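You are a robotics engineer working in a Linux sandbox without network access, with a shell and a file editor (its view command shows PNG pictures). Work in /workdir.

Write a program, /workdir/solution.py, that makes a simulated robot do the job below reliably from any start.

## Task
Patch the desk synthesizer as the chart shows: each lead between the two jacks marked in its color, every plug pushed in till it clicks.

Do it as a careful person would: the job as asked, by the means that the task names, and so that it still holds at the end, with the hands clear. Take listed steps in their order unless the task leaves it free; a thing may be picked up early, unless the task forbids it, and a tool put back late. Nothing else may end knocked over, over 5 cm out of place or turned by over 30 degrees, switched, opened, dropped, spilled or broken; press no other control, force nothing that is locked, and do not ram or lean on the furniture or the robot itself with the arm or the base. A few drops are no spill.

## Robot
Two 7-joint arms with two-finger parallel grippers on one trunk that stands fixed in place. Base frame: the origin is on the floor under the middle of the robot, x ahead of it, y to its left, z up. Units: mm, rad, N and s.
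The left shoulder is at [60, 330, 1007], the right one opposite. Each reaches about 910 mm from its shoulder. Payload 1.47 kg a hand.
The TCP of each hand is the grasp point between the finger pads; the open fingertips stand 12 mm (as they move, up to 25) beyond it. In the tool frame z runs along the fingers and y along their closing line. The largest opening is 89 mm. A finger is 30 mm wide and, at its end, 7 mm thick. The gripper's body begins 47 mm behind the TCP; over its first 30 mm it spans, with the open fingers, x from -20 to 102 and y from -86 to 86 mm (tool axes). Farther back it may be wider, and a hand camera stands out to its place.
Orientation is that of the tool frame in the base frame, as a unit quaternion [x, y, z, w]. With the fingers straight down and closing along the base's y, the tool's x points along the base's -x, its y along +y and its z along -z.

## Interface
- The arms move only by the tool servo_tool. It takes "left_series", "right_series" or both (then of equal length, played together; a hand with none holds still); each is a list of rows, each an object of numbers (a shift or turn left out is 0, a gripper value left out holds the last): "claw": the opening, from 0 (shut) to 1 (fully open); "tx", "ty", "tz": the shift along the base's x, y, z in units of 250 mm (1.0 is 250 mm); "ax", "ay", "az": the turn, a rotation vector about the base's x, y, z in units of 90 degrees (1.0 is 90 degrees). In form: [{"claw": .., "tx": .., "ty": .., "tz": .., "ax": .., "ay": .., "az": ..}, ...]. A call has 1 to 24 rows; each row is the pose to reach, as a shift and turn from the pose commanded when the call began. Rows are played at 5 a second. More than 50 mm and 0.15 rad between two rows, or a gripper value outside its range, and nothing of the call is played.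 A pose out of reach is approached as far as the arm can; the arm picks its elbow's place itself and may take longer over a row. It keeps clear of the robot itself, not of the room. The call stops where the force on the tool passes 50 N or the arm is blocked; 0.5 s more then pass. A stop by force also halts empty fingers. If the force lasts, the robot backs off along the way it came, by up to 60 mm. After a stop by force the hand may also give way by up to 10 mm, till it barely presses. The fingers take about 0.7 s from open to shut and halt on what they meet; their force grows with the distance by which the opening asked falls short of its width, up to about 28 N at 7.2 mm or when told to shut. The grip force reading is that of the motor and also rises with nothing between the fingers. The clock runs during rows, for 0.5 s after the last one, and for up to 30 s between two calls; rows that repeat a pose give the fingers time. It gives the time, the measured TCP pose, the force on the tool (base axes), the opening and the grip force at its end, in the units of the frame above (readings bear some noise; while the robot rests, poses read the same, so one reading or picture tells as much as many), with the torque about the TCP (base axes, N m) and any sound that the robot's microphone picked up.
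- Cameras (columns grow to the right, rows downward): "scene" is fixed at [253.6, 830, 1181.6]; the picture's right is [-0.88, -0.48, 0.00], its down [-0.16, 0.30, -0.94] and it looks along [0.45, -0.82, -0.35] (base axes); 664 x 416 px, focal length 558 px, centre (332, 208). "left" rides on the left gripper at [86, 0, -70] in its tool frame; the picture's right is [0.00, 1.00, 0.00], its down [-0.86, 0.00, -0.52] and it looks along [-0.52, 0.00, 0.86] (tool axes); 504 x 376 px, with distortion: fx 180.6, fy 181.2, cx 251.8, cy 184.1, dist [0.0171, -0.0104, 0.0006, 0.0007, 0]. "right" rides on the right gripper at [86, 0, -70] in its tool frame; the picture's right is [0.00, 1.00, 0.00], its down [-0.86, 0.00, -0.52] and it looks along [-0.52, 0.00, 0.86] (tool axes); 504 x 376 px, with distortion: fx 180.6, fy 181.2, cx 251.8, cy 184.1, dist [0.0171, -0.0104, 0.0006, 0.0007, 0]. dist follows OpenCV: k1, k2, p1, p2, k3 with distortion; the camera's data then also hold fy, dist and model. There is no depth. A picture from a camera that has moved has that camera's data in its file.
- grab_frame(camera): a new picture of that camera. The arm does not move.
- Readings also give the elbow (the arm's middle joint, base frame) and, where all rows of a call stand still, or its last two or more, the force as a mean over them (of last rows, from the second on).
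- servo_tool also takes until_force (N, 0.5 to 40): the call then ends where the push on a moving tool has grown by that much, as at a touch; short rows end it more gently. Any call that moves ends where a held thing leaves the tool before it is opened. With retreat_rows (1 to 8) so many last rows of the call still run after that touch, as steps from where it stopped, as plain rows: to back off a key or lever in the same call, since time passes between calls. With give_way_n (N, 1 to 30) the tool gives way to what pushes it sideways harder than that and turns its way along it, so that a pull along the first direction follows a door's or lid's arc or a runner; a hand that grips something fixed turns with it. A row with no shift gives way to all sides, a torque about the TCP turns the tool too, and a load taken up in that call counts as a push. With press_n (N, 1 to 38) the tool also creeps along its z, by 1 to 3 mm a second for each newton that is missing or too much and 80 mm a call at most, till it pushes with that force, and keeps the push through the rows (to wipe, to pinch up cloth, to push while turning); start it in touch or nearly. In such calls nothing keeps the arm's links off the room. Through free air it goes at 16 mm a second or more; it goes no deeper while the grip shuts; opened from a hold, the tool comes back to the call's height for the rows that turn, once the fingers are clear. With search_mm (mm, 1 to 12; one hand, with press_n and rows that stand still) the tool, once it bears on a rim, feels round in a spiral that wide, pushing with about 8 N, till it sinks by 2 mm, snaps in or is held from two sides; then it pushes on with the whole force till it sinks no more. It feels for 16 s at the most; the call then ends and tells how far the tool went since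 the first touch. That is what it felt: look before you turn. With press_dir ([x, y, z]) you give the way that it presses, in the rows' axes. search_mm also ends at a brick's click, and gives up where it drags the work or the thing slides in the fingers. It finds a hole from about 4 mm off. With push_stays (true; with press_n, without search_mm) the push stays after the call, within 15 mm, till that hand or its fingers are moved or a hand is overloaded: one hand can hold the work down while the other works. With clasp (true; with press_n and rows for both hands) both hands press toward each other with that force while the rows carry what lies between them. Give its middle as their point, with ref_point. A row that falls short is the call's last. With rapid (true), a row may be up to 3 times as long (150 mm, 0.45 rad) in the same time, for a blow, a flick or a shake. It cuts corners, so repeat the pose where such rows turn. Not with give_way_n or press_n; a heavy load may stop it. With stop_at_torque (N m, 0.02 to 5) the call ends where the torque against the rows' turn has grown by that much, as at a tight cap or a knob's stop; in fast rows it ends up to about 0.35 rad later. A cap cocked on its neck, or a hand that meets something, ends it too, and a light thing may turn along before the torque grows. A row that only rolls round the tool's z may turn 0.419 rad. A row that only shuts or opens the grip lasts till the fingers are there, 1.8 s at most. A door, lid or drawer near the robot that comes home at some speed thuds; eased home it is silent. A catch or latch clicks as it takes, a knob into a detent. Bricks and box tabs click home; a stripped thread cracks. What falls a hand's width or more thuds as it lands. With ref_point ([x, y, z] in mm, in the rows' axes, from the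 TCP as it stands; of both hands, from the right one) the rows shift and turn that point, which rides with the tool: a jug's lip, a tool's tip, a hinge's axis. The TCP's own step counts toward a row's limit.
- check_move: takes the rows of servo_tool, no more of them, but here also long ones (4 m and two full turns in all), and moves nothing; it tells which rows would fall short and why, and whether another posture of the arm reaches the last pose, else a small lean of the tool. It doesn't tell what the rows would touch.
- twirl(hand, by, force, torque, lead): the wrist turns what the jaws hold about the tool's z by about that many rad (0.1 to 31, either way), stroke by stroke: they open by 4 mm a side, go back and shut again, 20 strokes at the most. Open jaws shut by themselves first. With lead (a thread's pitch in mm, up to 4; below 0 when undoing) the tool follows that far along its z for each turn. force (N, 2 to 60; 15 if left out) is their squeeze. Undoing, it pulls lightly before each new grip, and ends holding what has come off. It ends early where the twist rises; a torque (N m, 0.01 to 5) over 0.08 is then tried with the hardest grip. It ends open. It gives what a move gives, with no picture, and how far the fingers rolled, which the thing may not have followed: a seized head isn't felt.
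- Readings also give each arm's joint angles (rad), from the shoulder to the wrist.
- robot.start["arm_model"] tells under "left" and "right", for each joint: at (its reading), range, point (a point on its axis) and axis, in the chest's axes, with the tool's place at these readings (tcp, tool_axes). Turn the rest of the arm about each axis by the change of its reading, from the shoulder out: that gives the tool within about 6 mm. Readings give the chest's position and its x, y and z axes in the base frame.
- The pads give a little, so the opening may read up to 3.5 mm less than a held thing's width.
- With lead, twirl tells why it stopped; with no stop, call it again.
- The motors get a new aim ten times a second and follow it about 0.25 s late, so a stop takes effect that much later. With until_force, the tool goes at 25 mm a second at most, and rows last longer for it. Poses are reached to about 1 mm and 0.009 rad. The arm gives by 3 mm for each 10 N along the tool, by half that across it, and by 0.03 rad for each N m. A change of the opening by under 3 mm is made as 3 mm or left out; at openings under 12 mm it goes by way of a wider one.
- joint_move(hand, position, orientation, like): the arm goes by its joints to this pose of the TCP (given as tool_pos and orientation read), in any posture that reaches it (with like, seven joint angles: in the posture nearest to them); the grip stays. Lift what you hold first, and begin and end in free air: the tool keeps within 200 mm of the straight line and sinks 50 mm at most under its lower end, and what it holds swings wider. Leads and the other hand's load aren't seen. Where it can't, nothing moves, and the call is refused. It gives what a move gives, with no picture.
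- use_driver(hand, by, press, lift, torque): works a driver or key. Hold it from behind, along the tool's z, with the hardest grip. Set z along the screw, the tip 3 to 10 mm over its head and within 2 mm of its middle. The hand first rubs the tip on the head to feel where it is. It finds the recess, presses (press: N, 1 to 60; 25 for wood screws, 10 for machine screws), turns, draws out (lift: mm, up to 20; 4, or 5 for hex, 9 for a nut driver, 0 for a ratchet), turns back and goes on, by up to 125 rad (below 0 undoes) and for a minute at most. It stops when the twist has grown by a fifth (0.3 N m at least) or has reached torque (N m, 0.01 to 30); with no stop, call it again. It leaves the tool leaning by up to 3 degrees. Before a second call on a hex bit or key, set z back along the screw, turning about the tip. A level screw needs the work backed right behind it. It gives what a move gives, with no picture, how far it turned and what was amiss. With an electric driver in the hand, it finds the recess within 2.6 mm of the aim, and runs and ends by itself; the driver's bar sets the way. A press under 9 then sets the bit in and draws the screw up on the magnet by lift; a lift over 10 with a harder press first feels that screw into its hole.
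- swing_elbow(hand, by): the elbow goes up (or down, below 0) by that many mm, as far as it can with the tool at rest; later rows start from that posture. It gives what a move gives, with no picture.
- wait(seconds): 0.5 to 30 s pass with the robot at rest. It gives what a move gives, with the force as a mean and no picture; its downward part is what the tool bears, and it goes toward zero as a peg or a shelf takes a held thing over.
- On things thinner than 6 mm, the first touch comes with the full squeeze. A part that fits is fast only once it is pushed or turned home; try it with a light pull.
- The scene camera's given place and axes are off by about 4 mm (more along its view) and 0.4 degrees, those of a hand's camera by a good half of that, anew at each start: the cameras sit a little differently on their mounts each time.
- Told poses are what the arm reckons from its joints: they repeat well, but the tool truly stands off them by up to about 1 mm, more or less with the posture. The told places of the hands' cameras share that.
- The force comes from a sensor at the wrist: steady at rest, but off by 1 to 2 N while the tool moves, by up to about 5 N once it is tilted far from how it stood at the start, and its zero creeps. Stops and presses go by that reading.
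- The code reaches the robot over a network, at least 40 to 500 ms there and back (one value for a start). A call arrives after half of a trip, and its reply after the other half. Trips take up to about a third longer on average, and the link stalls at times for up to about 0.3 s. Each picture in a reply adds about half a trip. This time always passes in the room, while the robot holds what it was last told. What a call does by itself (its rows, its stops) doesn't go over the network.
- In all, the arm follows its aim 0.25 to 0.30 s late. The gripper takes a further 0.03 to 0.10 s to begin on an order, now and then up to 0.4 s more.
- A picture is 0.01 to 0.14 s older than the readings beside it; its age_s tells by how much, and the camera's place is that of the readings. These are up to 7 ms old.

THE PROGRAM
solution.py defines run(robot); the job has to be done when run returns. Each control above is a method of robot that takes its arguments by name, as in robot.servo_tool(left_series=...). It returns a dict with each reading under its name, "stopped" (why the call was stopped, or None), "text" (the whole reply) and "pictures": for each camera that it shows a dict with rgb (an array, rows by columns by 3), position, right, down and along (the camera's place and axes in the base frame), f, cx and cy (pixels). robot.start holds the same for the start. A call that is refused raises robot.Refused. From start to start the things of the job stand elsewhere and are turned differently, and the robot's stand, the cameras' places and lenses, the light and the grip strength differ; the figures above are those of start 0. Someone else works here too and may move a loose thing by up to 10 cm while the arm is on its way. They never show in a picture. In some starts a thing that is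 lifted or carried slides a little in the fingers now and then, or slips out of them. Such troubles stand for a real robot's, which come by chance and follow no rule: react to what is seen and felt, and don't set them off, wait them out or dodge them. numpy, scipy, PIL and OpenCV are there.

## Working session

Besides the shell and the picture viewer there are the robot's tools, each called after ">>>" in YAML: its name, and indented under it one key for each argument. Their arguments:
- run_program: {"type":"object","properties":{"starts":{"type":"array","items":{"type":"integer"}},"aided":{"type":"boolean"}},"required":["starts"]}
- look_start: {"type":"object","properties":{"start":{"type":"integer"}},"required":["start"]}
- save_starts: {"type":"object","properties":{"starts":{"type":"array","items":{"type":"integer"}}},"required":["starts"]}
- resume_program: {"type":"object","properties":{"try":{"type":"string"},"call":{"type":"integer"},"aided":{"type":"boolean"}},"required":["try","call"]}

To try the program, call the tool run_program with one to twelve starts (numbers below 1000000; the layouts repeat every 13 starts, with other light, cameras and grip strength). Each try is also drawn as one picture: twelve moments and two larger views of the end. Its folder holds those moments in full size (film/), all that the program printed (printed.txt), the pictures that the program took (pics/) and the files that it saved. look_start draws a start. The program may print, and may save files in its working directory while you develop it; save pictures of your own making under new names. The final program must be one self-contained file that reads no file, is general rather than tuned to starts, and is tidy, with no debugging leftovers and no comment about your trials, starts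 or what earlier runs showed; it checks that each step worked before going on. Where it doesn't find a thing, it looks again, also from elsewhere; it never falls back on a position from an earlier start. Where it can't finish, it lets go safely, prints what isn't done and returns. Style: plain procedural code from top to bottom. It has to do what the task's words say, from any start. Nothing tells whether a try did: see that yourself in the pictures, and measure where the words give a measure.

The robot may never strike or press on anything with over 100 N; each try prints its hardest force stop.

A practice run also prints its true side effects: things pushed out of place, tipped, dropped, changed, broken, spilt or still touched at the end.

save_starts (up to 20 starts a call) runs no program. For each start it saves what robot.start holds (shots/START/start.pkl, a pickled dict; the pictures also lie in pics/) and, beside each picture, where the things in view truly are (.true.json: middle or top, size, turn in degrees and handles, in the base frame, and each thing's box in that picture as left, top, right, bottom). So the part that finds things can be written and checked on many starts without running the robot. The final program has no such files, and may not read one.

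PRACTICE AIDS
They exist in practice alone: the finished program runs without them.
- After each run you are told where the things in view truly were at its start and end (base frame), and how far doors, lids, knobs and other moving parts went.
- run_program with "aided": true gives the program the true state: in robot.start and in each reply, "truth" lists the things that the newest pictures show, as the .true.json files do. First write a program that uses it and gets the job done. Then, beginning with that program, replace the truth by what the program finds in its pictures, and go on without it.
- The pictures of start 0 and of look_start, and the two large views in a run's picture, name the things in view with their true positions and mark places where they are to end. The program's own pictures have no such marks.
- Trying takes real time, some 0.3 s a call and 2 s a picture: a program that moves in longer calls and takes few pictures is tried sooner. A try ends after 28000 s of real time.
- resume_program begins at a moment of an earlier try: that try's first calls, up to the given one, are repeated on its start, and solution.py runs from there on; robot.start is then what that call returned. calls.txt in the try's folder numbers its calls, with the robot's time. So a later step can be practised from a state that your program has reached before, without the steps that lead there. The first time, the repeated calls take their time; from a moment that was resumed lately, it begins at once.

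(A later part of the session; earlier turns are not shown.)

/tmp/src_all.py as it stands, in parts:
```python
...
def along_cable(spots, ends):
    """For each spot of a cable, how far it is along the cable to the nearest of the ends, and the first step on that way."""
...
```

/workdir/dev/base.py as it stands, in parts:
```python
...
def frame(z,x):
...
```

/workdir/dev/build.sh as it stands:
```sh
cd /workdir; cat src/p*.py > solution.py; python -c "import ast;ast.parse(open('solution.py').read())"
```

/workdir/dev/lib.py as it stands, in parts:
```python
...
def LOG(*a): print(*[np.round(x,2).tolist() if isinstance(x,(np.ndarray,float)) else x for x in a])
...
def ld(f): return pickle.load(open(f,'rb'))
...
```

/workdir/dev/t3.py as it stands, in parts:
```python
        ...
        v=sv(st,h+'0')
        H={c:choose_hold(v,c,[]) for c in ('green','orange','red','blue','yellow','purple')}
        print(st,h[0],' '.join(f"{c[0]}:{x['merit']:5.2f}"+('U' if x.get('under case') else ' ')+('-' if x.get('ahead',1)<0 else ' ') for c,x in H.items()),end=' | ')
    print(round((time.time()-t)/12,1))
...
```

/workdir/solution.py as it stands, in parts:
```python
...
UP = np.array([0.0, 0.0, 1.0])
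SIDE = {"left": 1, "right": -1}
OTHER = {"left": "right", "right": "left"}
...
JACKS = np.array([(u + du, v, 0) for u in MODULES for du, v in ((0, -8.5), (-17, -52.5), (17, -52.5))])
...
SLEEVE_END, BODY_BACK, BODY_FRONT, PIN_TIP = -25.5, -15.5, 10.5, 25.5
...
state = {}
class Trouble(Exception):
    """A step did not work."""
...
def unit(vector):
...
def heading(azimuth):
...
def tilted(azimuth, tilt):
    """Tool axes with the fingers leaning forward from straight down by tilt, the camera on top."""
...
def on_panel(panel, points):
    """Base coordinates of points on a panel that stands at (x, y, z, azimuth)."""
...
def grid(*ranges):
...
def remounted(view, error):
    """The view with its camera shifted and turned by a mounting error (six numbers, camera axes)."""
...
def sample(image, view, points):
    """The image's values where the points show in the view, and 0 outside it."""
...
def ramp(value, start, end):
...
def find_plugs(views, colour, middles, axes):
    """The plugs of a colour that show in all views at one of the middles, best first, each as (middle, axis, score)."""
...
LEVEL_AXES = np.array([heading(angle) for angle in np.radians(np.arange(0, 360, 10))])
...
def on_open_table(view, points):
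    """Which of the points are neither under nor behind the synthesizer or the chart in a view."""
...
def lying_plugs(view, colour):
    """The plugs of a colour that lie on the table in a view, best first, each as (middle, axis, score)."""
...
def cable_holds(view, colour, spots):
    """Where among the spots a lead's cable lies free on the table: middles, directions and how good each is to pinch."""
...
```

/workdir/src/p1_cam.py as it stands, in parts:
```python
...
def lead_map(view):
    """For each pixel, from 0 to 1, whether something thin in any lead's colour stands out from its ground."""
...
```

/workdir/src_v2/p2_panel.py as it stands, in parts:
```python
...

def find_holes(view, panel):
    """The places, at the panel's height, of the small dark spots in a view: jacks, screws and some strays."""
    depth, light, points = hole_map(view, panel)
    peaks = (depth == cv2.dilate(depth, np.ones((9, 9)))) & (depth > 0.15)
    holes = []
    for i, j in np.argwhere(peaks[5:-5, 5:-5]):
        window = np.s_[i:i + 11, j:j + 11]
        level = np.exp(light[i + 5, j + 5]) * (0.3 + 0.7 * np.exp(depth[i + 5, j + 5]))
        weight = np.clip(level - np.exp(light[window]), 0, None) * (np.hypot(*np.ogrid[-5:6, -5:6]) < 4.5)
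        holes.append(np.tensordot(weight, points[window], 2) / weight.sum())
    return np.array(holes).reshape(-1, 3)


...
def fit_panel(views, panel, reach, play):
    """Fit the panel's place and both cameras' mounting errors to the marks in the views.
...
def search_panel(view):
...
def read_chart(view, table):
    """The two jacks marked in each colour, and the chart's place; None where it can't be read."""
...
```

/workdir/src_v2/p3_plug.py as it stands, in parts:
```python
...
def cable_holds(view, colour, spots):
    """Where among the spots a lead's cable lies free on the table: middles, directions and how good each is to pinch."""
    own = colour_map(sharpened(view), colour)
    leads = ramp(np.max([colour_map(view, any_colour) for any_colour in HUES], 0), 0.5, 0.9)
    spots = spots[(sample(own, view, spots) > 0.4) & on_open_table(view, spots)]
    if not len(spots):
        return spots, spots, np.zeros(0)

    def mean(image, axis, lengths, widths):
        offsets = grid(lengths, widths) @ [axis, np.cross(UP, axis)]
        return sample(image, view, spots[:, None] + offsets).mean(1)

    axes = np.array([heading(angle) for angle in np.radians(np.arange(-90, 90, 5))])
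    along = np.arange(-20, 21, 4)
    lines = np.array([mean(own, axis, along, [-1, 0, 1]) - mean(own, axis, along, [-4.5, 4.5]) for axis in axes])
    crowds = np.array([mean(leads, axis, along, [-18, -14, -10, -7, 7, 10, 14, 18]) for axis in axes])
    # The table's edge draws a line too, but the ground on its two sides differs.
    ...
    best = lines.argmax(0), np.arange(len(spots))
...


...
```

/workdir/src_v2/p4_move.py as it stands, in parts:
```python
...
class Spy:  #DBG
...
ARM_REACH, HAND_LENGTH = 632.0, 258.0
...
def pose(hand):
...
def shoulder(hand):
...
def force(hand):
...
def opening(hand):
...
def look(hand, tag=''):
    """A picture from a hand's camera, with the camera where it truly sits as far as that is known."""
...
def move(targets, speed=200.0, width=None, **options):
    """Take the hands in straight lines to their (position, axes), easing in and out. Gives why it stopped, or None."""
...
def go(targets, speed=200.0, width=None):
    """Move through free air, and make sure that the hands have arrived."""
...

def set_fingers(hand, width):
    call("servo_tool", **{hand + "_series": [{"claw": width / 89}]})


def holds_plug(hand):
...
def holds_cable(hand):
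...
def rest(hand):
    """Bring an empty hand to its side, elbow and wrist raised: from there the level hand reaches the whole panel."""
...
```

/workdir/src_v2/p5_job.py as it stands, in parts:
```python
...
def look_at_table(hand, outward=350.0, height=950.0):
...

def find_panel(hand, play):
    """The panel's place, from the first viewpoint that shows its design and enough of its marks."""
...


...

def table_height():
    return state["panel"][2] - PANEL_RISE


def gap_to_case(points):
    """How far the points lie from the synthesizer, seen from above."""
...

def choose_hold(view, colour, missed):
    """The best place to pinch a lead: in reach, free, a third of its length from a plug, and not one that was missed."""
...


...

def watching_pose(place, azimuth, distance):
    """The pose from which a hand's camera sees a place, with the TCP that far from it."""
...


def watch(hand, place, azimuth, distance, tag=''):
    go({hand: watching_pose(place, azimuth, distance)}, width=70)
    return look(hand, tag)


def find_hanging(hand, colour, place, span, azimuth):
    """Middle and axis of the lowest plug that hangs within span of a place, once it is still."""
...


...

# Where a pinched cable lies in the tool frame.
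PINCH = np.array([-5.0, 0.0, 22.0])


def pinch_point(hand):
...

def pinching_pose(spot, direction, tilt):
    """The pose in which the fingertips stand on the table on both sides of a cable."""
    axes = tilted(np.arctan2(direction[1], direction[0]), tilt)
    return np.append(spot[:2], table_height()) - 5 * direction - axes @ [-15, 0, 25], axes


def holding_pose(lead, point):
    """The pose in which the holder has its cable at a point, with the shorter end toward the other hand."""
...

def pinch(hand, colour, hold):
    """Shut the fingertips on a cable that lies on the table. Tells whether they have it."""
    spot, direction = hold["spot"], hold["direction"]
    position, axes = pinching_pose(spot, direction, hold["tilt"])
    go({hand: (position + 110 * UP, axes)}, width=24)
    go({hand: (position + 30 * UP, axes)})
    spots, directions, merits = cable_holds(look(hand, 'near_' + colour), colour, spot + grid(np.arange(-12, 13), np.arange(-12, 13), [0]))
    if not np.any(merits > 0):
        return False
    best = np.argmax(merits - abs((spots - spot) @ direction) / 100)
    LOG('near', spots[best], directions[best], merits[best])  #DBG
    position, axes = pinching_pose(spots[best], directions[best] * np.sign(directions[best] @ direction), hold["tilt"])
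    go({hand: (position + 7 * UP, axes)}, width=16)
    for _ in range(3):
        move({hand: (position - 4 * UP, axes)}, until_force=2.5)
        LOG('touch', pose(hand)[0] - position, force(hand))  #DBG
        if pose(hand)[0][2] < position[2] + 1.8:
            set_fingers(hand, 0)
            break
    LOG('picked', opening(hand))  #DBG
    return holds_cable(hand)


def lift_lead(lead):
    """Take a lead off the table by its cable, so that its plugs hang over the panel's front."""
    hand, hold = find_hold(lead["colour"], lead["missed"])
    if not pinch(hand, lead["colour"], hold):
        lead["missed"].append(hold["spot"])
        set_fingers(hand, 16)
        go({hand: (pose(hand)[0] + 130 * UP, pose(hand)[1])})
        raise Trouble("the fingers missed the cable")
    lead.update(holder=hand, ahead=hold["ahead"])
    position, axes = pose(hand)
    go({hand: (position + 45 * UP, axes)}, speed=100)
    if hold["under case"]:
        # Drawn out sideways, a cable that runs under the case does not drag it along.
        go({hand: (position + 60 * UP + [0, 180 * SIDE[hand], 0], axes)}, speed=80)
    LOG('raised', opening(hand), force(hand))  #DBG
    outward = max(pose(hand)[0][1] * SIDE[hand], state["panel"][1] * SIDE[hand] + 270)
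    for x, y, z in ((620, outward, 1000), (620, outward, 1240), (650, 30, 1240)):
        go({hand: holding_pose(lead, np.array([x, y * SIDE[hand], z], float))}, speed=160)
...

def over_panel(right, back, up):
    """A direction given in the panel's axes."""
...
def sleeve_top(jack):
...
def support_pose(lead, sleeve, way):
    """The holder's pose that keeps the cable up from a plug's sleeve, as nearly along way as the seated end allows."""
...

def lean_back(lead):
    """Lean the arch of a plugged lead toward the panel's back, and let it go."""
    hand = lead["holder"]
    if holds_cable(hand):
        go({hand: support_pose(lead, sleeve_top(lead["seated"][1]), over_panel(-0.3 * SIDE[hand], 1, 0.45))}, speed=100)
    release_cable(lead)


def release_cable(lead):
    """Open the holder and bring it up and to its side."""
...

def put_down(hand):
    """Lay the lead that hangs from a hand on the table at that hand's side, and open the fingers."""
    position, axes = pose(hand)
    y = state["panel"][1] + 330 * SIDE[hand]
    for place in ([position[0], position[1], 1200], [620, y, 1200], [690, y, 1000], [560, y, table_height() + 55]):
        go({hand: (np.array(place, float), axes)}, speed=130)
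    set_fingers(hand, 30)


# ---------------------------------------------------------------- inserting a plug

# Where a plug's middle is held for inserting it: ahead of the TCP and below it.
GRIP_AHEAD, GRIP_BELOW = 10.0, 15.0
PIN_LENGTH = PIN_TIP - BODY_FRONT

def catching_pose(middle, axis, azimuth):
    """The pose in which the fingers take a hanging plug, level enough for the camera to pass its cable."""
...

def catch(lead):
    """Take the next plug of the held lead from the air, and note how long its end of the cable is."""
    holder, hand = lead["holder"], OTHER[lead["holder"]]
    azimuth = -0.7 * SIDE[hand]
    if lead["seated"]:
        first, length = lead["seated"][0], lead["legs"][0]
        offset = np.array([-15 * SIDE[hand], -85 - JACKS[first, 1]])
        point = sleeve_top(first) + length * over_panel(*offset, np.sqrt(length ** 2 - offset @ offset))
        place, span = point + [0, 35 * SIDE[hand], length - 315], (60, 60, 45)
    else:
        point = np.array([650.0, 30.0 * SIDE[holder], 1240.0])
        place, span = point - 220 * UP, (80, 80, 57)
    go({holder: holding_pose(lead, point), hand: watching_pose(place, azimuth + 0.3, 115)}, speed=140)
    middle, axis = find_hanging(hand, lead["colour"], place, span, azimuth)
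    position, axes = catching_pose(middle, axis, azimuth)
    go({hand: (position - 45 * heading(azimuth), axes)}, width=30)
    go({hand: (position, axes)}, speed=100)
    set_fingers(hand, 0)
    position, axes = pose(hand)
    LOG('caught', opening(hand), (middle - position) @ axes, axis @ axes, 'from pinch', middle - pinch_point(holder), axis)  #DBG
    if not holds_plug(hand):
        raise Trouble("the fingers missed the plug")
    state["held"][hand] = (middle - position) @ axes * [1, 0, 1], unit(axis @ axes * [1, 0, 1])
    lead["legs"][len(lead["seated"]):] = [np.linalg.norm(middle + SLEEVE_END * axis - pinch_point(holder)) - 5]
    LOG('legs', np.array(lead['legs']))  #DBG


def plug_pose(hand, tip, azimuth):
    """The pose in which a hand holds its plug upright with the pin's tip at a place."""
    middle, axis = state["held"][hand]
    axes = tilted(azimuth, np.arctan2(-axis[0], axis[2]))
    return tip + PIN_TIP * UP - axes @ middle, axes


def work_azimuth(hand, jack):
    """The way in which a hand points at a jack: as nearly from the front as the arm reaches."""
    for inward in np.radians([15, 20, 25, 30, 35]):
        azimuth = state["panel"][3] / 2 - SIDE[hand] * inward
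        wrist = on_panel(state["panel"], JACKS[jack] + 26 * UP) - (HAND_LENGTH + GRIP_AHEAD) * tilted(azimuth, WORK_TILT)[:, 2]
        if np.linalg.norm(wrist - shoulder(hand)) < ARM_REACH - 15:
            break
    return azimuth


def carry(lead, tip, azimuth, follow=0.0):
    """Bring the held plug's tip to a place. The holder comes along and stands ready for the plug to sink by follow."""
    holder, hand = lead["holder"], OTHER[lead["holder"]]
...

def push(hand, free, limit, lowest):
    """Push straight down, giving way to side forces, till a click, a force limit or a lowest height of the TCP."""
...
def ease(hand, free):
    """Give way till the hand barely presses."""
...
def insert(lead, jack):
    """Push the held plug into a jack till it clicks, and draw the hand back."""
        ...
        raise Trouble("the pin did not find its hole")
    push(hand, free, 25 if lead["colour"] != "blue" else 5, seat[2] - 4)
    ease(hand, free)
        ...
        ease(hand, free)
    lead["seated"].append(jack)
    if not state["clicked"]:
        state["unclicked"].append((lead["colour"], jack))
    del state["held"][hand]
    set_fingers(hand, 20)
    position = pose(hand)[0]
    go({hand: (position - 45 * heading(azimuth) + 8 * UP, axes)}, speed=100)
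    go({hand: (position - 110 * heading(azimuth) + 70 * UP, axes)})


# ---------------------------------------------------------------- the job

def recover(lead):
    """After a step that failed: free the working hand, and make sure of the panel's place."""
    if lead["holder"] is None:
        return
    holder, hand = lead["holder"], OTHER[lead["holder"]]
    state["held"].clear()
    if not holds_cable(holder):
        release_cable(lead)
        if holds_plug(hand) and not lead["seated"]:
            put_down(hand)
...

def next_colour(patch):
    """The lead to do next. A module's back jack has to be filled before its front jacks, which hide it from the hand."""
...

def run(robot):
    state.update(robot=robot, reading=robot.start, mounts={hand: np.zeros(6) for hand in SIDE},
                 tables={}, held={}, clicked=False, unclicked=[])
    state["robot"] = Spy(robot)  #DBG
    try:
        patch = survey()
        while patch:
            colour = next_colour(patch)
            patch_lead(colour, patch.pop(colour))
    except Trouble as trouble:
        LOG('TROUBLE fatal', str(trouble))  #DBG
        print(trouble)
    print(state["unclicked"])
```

```bash
cd /workdir && python - <<'E'
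p='src/p2_panel.py'; s=open(p).read()
s=s.replace('''def find_holes(view, panel):
    """The places, at the panel's height, of the small dark spots in a view: jacks, screws and some strays."""''','''def find_holes(view, panel, least_depth=0.15):
    """The places, at the panel's height, of the small dark spots in a view: jacks, screws and some strays."""''').replace("(depth > 0.15)","(depth > least_depth)")
open(p,'w').write(s)

p='src/p4_move.py'; s=open(p).read()
s=s.replace('''def set_fingers(hand, width):''','''def look_from(hand, position, axes, width=None, tag=''):
    go({hand: (position, axes)}, width=width)
    return look(hand, tag)


def set_fingers(hand, width):''')
open(p,'w').write(s)

p='src/p5_job.py'; s=open(p).read()
def swap(start,end,new):
    global s
    a=s.index(start); b=s.index(end,a) if end else len(s)
    s=s[:a]+new+s[b:]

swap("def find_panel","def table_height",'''def front_views(hand, panel):
    """Pictures of the panel from before its front edge, where no cable stands in the hand's way."""
    side = SIDE[hand]
    axes = tilted(panel[3] / 2 - 0.35 * side, np.radians(66))
    views = [look_from(hand, on_panel(panel, [-side * outward, -115, 65]), axes, 89, 'front') for outward in (-60, 30, 120)]
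    rest(hand)
    return views


def find_panel(hand, play):
    """The panel's place: roughly from the first viewpoint that shows its design, then closely from its marks."""
    for outward, swing, tilt in ((60, 25, 62), (190, 30, 68), (-60, 35, 68), (300, 40, 72)):
        axes = tilted(np.radians(-swing * SIDE[hand]), np.radians(tilt))
        panel = search_panel(look_from(hand, np.array([540.0, outward * SIDE[hand], 940.0]), axes, 89, 'panel'))
        if panel is not None:
            views = front_views(hand, panel)
            panel = max((fit_panel([view], panel, 18, play) for view in views), key=lambda fit: fit[2])[0]
            panel, _, count = fit_panel(views, panel, 6, play)
            LOG('found panel', count)  #DBG
            if count >= 15:
                return panel
    raise Trouble("the synthesizer is not to be seen")


def survey():
    """Find the panel, learn how the cameras sit on their mounts, and give the jacks of each colour on the chart."""
    for hand in SIDE:
        look_at_table(hand)
        rest(hand)
    for _ in range(3):
        panel, views = find_panel("left", 1.0), []
        for hand, side in SIDE.items():
            for outward, back, up, swing, tilt in ((110, -20, 50, 10, 55), (0, -20, 90, -25, 55), (-50, -80, 55, -35, 75),
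                                                   (70, -70, 45, -15, 72), (50, -60, 115, -10, 85)):
                axes = tilted(panel[3] + np.radians(side * swing), np.radians(tilt))
                views.append(look_from(hand, on_panel(panel, [-side * outward, back, up]), axes, 89, 'sv'))
            rest(hand)
        state["panel"], errors, count = fit_panel(views, panel, 8, 1.0)
        LOG('survey', count)  #DBG
        for view in views[::-1] if count >= 70 else []:
            reading = read_chart(remounted(view, errors[view["hand"]]), table_height())
            if reading:
                patch, state["chart"] = reading
                state["mounts"] = errors
                return patch
    raise Trouble("the panel and the chart could not be made out")


''')

swap("def choose_hold","def watching_pose",'''def choose_hold(lead, view):
    """The best place to pinch a lead on the table: in reach, free, at the right length from a plug, and not missed before."""
    plugs = lying_plugs(view, lead["colour"])
    spots = grid(np.arange(496, 900, 2), np.arange(-720, 721, 2), [table_height() + 2])
    spots, directions, merits = cable_holds([view], lead["colour"], spots[on_open_table(view, spots)])
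    if not np.any(merits > 0.3):
        return {"merit": -np.inf}
    under_case = gap_to_case(spots[merits > 0.3]).min() < 14
    tilts = np.full(len(spots), 2.0)
    for tilt in np.radians(np.arange(40, 3, -4)):
        wrists = spots + 70 * UP + (HAND_LENGTH + 25) * (np.cos(tilt) * UP - np.sin(tilt) * directions)
        tilts[np.linalg.norm(wrists - shoulder(view["hand"]), axis=1) < ARM_REACH] = tilt
    lengths, steps = along_cable(spots, np.reshape([plug[0] for plug in plugs], (-1, 3)))
    aheads = np.where(np.sum(steps * directions, 1) < 0, -1, 1)
    merits = merits - ramp(abs(lengths - HOLD_LENGTH), 0, 40) - 0.8 * (lengths > 210) - 0.15 * (aheads < 0)
    merits = merits - 1.5 * ramp(gap_to_case(spots), 50, 32) - tilts ** 2
    for spot in lead["missed"]:
        merits = merits - 0.7 * (np.linalg.norm(spots - spot, axis=1) < 15)
    best = merits.argmax()
    LOG('hold', view['hand'], lead["colour"], merits[best], lengths[best], gap_to_case(spots[best]), np.degrees(tilts[best]), aheads[best], under_case, spots[best], directions[best])  #DBG
    return {"merit": merits[best] + 3 * (min(plugs[0][2], 0.85) - 0.85 if plugs else -0.25), "spot": spots[best],
            "direction": directions[best], "tilt": tilts[best], "ahead": aheads[best], "under case": under_case,
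            "fits": abs(lengths[best] - HOLD_LENGTH) < 28, "seen from": view["position"]}


def find_hold(lead):
    """The hand that can pinch a lead, and where. Each hand looks from several places if need be."""
    for hand in sorted(SIDE, key=lambda hand: -choose_hold(lead, state["tables"][hand])["merit"]):
        for outward, height, least in ((350, 950, 0.1), (470, 950, -0.2), (220, 1030, -0.4), (380, 1000, -1.8)):
            hold = choose_hold(lead, look_at_table(hand, outward, height))
            if hold["merit"] > least:
                return hand, hold
        rest(hand)
    raise Trouble("the lead is not to be seen on the table")


''')

swap("def watch(","def find_hanging",'''def watch(hand, place, azimuth, distance, tag=''):
    return look_from(hand, *watching_pose(place, azimuth, distance), 70, tag)


''')
s=s.replace('''# Where a pinched cable lies in the tool frame.
PINCH = np.array([-5.0, 0.0, 22.0])
''','''# Where a pinched cable lies in the tool frame, and how far from a plug's middle it is best pinched.
PINCH = np.array([-5.0, 0.0, 22.0])
HOLD_LENGTH = 133.0
''')

swap("def pinching_pose","def holding_pose",'''def pinching_pose(spot, direction, tilt):
    """The pose in which the fingertips stand on both sides of a cable: on the table, or well below a raised cable."""
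    axes = tilted(np.arctan2(direction[1], direction[0]), tilt)
    return np.append(spot[:2], max(spot[2] - 14, table_height())) - 5 * direction - axes @ [-15, 0, 25], axes


''')

swap("def pinch(","def over_panel",'''def pinch(hand, colour, hold):
    """Find a cable's place and height from close by, and shut the fingertips on it. Tells whether they have it."""
    spot, direction = hold["spot"], hold["direction"]
    position, axes = pinching_pose(spot, direction, hold["tilt"])
    go({hand: (position + 130 * UP, axes)}, width=30)
    views = [look_from(hand, position + 65 * UP + shift * axes[:, 1], axes, None, 'near_' + colour) for shift in (-25, 25, 0)]
    sight = (hold["seen from"] - spot) / (hold["seen from"] - spot)[2]
    nearby = grid(np.arange(-6, 7, 3), np.arange(-9, 10), np.arange(0, 43, 3)) @ [direction, np.cross(UP, direction), sight]
    spots, directions, merits = cable_holds(views, colour, spot + nearby)
    LOG('near0', len(spots), float(merits.max(initial=-9)))  #DBG
    if not np.any(merits > -0.3):
        return False
    best = np.argmax(merits + spots[:, 2] / 100)
    LOG('near', spots[best] - spot, directions[best], merits[best])  #DBG
    position, axes = pinching_pose(spots[best], directions[best] * np.sign(directions[best] @ direction), hold["tilt"])
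    go({hand: (position + 45 * UP, axes)}, width=14)
    go({hand: (position + 8 * UP, axes)}, speed=80)
    for _ in range(2):
        move({hand: (position - 4 * UP, axes)}, until_force=2.5)
        LOG('touch', pose(hand)[0] - position, force(hand))  #DBG
        if pose(hand)[0][2] < position[2] + 1.8:
            set_fingers(hand, 0)
            break
    LOG('picked', opening(hand))  #DBG
    return holds_cable(hand)


def lift_lead(lead):
    """Take a lead off the table by its cable, so that its plugs hang beside the panel."""
    hand, hold = find_hold(lead)
    if not pinch(hand, lead["colour"], hold):
        lead["missed"].append(hold["spot"])
        set_fingers(hand, 16)
        go({hand: (pose(hand)[0] + 130 * UP, pose(hand)[1])})
        raise Trouble("the fingers missed the cable")
    lead.update(holder=hand, ahead=hold["ahead"], missed=[])
    position, axes = pose(hand)
    go({hand: (position + 45 * UP, axes)}, speed=100)
    if hold["under case"]:
        # Drawn out sideways, a cable that runs under the case does not drag it along.
        go({hand: (position + 60 * UP + [0, 180 * SIDE[hand], 0], axes)}, speed=80)
    LOG('raised', opening(hand), force(hand))  #DBG
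    outward = max(pose(hand)[0][1] * SIDE[hand], state["panel"][1] * SIDE[hand] + 270)
    for height in (1000, 1240):
        go({hand: holding_pose(lead, np.array([620.0, outward * SIDE[hand], height]))}, speed=160)
        if not holds_cable(hand):
            raise Trouble("the cable has slipped out")
    look(hand, 'up_' + lead['colour'])  #DBG
    LOG('lifted', opening(hand), force(hand), state["reading"][hand + "_joint angles"])  #DBG
    if not hold["fits"]:
        raise Trouble("it has to be laid out and taken again")
    rest(OTHER[hand])


''')

swap("def lean_back","def release_cable",'''def lean_back(lead):
    """Lean the arch of a plugged lead toward the panel's back, and let it go."""
    hand = lead["holder"]
    if holds_cable(hand):
        go({hand: support_pose(lead, sleeve_top(lead["seated"][-1]), over_panel(-0.3 * SIDE[hand], 1, 0.45))}, speed=100)
    release_cable(lead)


''')

swap("def put_down","# ---------------------------------------------------------------- inserting",'''def put_down(hand):
    """Lay the lead that hangs from a hand out on the freest strip of the table at that hand's side, and open the fingers."""
    view = state["tables"][hand]
    lanes = SIDE[hand] * np.arange(state["panel"][1] * SIDE[hand] + 300, 501, 10)
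    strip = grid(np.arange(540, 800, 3), np.arange(-45, 46, 3), [table_height()])
    y = lanes[sample(lead_map(view), view, strip + np.outer(lanes, [0, 1, 0])[:, None]).sum(1).argmin()]
    position, axes = pose(hand)
    LOG('put down', y)  #DBG
    for place in (np.append(position[:2], 1200), [620, y, 1200], [690, y, 1060], [650, y, table_height() + 60], [545, y, table_height() + 50]):
        go({hand: (np.array(place, float), axes)}, speed=130)
    set_fingers(hand, 30)


''')

swap("def catch(lead)","def plug_pose",'''def catch(lead):
    """Take the next plug of the held lead from the air, and note how long its end of the cable is."""
    holder, hand = lead["holder"], OTHER[lead["holder"]]
    azimuth = -0.7 * SIDE[hand]
    if lead["seated"]:
        first, length = lead["seated"][0], lead["legs"][0]
        offset = np.array([-15 * SIDE[hand], -85 - JACKS[first, 1]])
        point = sleeve_top(first) + length * over_panel(*offset, np.sqrt(length ** 2 - offset @ offset))
        place, span = point + [0, 35 * SIDE[hand], length - 315], (60, 60, 45)
    else:
        point = np.array([650.0, 30.0 * SIDE[holder], 1240.0])
        place, span = point - 220 * UP, (80, 80, 57)
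        go({holder: holding_pose(lead, point)}, speed=160)
    go({holder: holding_pose(lead, point), hand: watching_pose(place, azimuth + 0.3, 115)}, speed=140)
    if not holds_cable(holder):
        raise Trouble("the cable has slipped out")
    middle, axis = find_hanging(hand, lead["colour"], place, span, azimuth)
    length = np.linalg.norm(middle + SLEEVE_END * axis - pinch_point(holder)) - 5
    lead["legs"][len(lead["seated"]):] = [length]
    LOG('legs', np.array(lead['legs']))  #DBG
    if not lead["seated"] and not 168 < length < 232:
        raise Trouble("it has to be laid out and taken again")
    position, axes = catching_pose(middle, axis, azimuth)
    go({hand: (position - 45 * heading(azimuth), axes)}, width=30)
    go({hand: (position, axes)}, speed=100)
    set_fingers(hand, 0)
    position, axes = pose(hand)
    LOG('caught', opening(hand), (middle - position) @ axes, axis @ axes, 'from pinch', middle - pinch_point(holder), axis)  #DBG
    if not holds_plug(hand):
        raise Trouble("the fingers missed the plug")
    state["held"][hand] = (middle - position) @ axes * [1, 0, 1], unit(axis @ axes * [1, 0, 1])


''')

swap("    if not holds_plug(hand):\n        raise Trouble(\"the plug has slipped out\")","def push",'''    if not holds_plug(hand):
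        raise Trouble("the plug has slipped out")
    if not lead["seated"] and not holds_cable(holder):
        raise Trouble("the cable has slipped out")


def aim(lead, jack, azimuth):
    """Bring the held plug just over a jack. Gives the jack's place as the same hand's camera sees it between the fingers."""
    hand, panel = OTHER[lead["holder"]], state["panel"]
    hole = on_panel(panel, JACKS[jack])
    carry(lead, on_panel(panel, [JACKS[jack, 0], -90, max(pose(hand)[0][2] - hole[2] - 140, 65)]), azimuth)
    carry(lead, hole + 50 * UP, azimuth)
    holes = find_holes(look(hand, 'above_' + lead['colour']), panel, 0.45)
    gaps = np.linalg.norm(holes - hole, axis=1)
    LOG('hole', holes[gaps.argmin()] - hole if len(holes) else None, len(holes))  #DBG
    if np.any(gaps < 3.5):
        hole = holes[gaps.argmin()]
    elif jack not in lead["hidden"]:
        lead["hidden"].append(jack)
        raise Trouble("the jack does not show at its place")
    carry(lead, hole + 12 * UP, azimuth, 12 + PIN_LENGTH)
    look(hand, 'hover_' + lead['colour'])  #DBG
    return hole


''')

swap("    push(hand, free, 25 if","# ---------------------------------------------------------------- the job",'''    lead["seated"].append(jack)
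    push(hand, free, 25, seat[2] - 4)
    ease(hand, free)
    for _ in range(2):
        if not state["clicked"]:
            # Shut on the sleeve, the fingers bear on the body's shoulder and cannot slide along the plug.
            set_fingers(hand, 20)
            go({hand: (np.append(pose(hand)[0][:2], seat[2] + 28), axes)}, speed=80)
            set_fingers(hand, 0)
            LOG('shoulder', opening(hand))  #DBG
            push(hand, free, 40, seat[2] + 10)
            ease(hand, free)
    if state["clicked"]:
        lead["clicked"].append(jack)
    set_fingers(hand, 20)
    position = pose(hand)[0]
    go({hand: (position - 45 * heading(azimuth) + 8 * UP, axes)}, speed=100)
    go({hand: (position - 110 * heading(azimuth) + 70 * UP, axes)})


''')

swap("def recover","def next_colour",'''def back_out(lead):
    """Free the working hand, and lay the lead back on the table unless one of its plugs is in."""
    holder, hand = lead["holder"], OTHER[lead["holder"]]
    if not holds_cable(holder):
        release_cable(lead)
        if holds_plug(hand) and not lead["seated"]:
            put_down(hand)
    set_fingers(hand, 30)
    position, axes = pose(hand)
    go({hand: (position - 70 * unit(axes[:, 2] * [1, 1, 0]) + 30 * UP, axes)}, speed=120)
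    rest(hand)
    if lead["holder"] and not lead["seated"]:
        put_down(holder)
        release_cable(lead)
    elif lead["holder"] and len(lead["seated"]) == 1:
        point = sleeve_top(lead["seated"][0]) + (lead["legs"][0] - 15) * over_panel(-0.3 * SIDE[holder], 0.15, 1)
        go({holder: holding_pose(lead, point)}, speed=100)


def patch_lead(colour, jacks):
    """Put both plugs of a lead into their jacks, the one on the holder's side first. Gives the jacks in which a plug clicked."""
    lead = {"colour": colour, "holder": None, "seated": [], "clicked": [], "legs": [], "missed": [], "hidden": []}
    state['lead'] = lead  #DBG
    for _ in range(12):
        try:
            if lead["holder"]:
                hand = OTHER[lead["holder"]]
                back_out(lead)
                state["panel"] = find_panel(hand, 0.2)
            if lead["seated"] and not lead["holder"]:
                break
            if not lead["holder"]:
                lift_lead(lead)
            for jack in jacks[::SIDE[lead["holder"]]]:
                if jack not in lead["seated"]:
                    catch(lead)
                    insert(lead, jack)
            hand = OTHER[lead["holder"]]
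            lean_back(lead)
            look(hand, 'end_' + colour)  #DBG
            rest(hand)
            break
        except Trouble as trouble:
            print(f"{colour} lead: {trouble}")
            LOG('TROUBLE', colour, str(trouble), opening('left'), opening('right'))  #DBG
            look('left', 'trouble'); look('right', 'trouble')  #DBG
    if lead["holder"]:
        back_out(lead)
    if lead["holder"]:
        lean_back(lead)
    return lead["clicked"]


''')

swap("def run(robot)",None,'''def run(robot):
    state.update(robot=robot, reading=robot.start, mounts={hand: np.zeros(6) for hand in SIDE}, tables={}, held={}, clicked=False)
    state["robot"] = Spy(robot)  #DBG
    try:
        patch = survey()
        while patch:
            colour = next_colour(patch)
            print(colour, len(patch_lead(colour, patch.pop(colour))), end='; ')
        for hand in SIDE:
            rest(hand)
        for hand in SIDE:
            front_views(hand, state["panel"])
    except Trouble as trouble:
        LOG('TROUBLE fatal', str(trouble))  #DBG
        print(trouble)
''')
open(p,'w').write(s)
E
cat > /tmp/t.py <<'E'
exec(open('/workdir/dev/lib.py').read())
cal=ld('v/cal.pkl')
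lead={'colour':'red','missed':[]}
v=ld('runs/032_start5/053_l_table.pkl'); state.update(v['st']); print(choose_hold(lead,v))
v=ld(glob.glob('runs/032_start5/07*_l_table.pkl')[0]); print(choose_hold(lead,v))
v=ld('runs/032_start5/002_r_table.pkl'); print(choose_hold(lead,v))
print(along_cable(np.random.rand(5,3),np.zeros((0,3))))
print(cable_holds([v,v],'red',np.array([[600,-300,742.]])))
print(find_plugs([v],'red',np.array([[600,-300,742.]]),LEVEL_AXES))
E
python /tmp/t.py; sh dev/build.sh; python -m pyflakes solution.py 2>&1 | head
```

```text
lying red [([678.0, 252.0, 745.8], 0.7), ([574.0, 268.0, 745.8], 0.55)]
hold left red -0.27 51.94 153.26 4.0 1 False [628.0, 246.0, 741.81] [1.0, 0.09, 0.0]
{'merit': np.float64(-0.718816329700037), 'spot': array([628.  , 246.  , 741.81]), 'direction': array([1.  , 0.09, 0.  ]), 'tilt': np.float64(0.06981317007977318), 'ahead': np.int64(1), 'under case': np.False_, 'fits': np.False_, 'seen from': array([ 649.83,  483.78, 1053.6 ])}
lying red [([676.0, 266.0, 745.8], 0.67), ([572.0, 272.0, 745.8], 0.55)]
{'merit': -inf}
lying red []
{'merit': -inf}
(array([inf, inf, inf, inf, inf]), array([[ 0.  ,  0.  ,  0.  ],
       [-0.47,  0.08,  0.4 ],
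       [-0.63,  0.31,  0.08],
       [-0.8 ,  0.18,  0.32],
       [-0.06,  0.16, -0.24]]))
(array([], shape=(0, 3), dtype=float64), array([], shape=(0, 3), dtype=float64), array([], dtype=float32))
[]
python3.13: No module named pyflakes
```

```bash
cd /workdir && python - <<'E'
p='src/p5_job.py'; s=open(p).read()
s=s.replace('''    if not np.any(merits > 0.3):
        return {"merit": -np.inf}
    under_case = gap_to_case(spots[merits > 0.3]).min() < 14
''','''    if not len(spots):
        return {"merit": -np.inf}
''')
s=s.replace('''    aheads = np.where(''','''    under_case = np.any((gap_to_case(spots) < 14) & (lengths < 210))
    aheads = np.where(''')
open(p,'w').write(s)
E
sed -i "s/choose_hold(v,c,\[\])/choose_hold({'colour':c,'missed':[]},v)/; s/('-' if x.get('ahead',1)<0 else ' ')/('-' if x.get('ahead',1)<0 else ' ')+('!' if not x.get('fits',1) else ' ')/" dev/t3.py; python dev/t3.py; sh dev/build.sh
```

```text
0 l g: 0.94    o: 0.78    r: 0.92    b: -inf    y:-2.14 -! p: -inf    | 0 r g: -inf    o:-2.50 -! r:-3.10  ! b: 0.79    y: 0.74    p: 0.90    | 0.3
1 l g: 0.33U   o: 0.65    r: 0.92    b: -inf    y:-1.16U ! p: -inf    | 1 r g: -inf    o:-2.68 -! r: -inf    b: 0.89    y: 0.48    p: 0.93    | 0.3
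2 l g:-0.02    o: 0.54    r: 0.79    b: -inf    y:-2.24 -! p: -inf    | 2 r g:-6.68  ! o:-1.02 -  r: -inf    b: 0.88    y: 0.75    p: 0.89    | 0.2
3 l g: 0.40U   o: 0.61    r: 0.81    b:-2.67 -! y:-2.33 -! p: -inf    | 3 r g: -inf    o:-2.42  ! r: -inf    b: 0.46    y: 0.54    p: 0.93    | 0.2
4 l g: 0.97    o: 0.38    r: 0.72    b: -inf    y:-2.16 -! p: -inf    | 4 r g: -inf    o:-1.10    r: -inf    b: 0.81    y: 0.83    p: 0.87    | 0.3
5 l g: 0.93    o:-0.16  ! r: 0.66    b: -inf    y:-2.16 -! p: -inf    | 5 r g: -inf    o:-2.57 -! r: -inf    b: 0.91    y: 0.59U   p: 0.43    | 0.3
6 l g:-0.08U   o: 0.59    r: 0.93    b: -inf    y:-2.66  ! p: -inf    | 6 r g: -inf    o:-2.62 -! r: -inf    b: 0.93    y: 0.15    p: 0.95    | 0.3
7 l g: 0.69    o: 0.66    r: 0.39    b: -inf    y:-2.36 -! p: -inf    | 7 r g: -inf    o:-2.27  ! r: -inf    b: 0.22    y: 0.64U   p: 0.96    | 0.3
8 l g:-0.02U ! o: 0.56    r:-0.34    b: -inf    y:-2.19 -! p: -inf    | 8 r g:-2.22 -! o:-2.46  ! r:-5.46  ! b: 0.84    y: 0.60    p: 0.12  ! | 0.3
9 l g: 0.46U   o: 0.52    r: 0.89    b: -inf    y:-2.31 -! p: -inf    | 9 r g: -inf    o:-2.75  ! r: -inf    b: 0.80    y: 0.51    p: 0.89    | 0.3
10 l g: 0.65U   o: 0.62    r: 0.67    b: -inf    y:-2.26 -! p: -inf    | 10 r g: -inf    o:-2.32  ! r: -inf    b: 0.91    y: 0.44    p: 0.93    | 0.3
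11 l g: 0.94U   o: 0.34    r: 0.90    b: -inf    y:-2.06  ! p: -inf    | 11 r g:-7.19 -! o:-2.41  ! r: -inf    b: 0.82    y: 0.52    p: 0.92    | 0.3
12 l g: 0.95U   o: 0.54    r: 0.83    b: -inf    y:-2.19 -! p: -inf    | 12 r g:-8.52  ! o:-2.49  ! r: -inf    b: 0.88    y: 0.46    p: 0.78    | 0.3
green blue red yellow purple orange 
```

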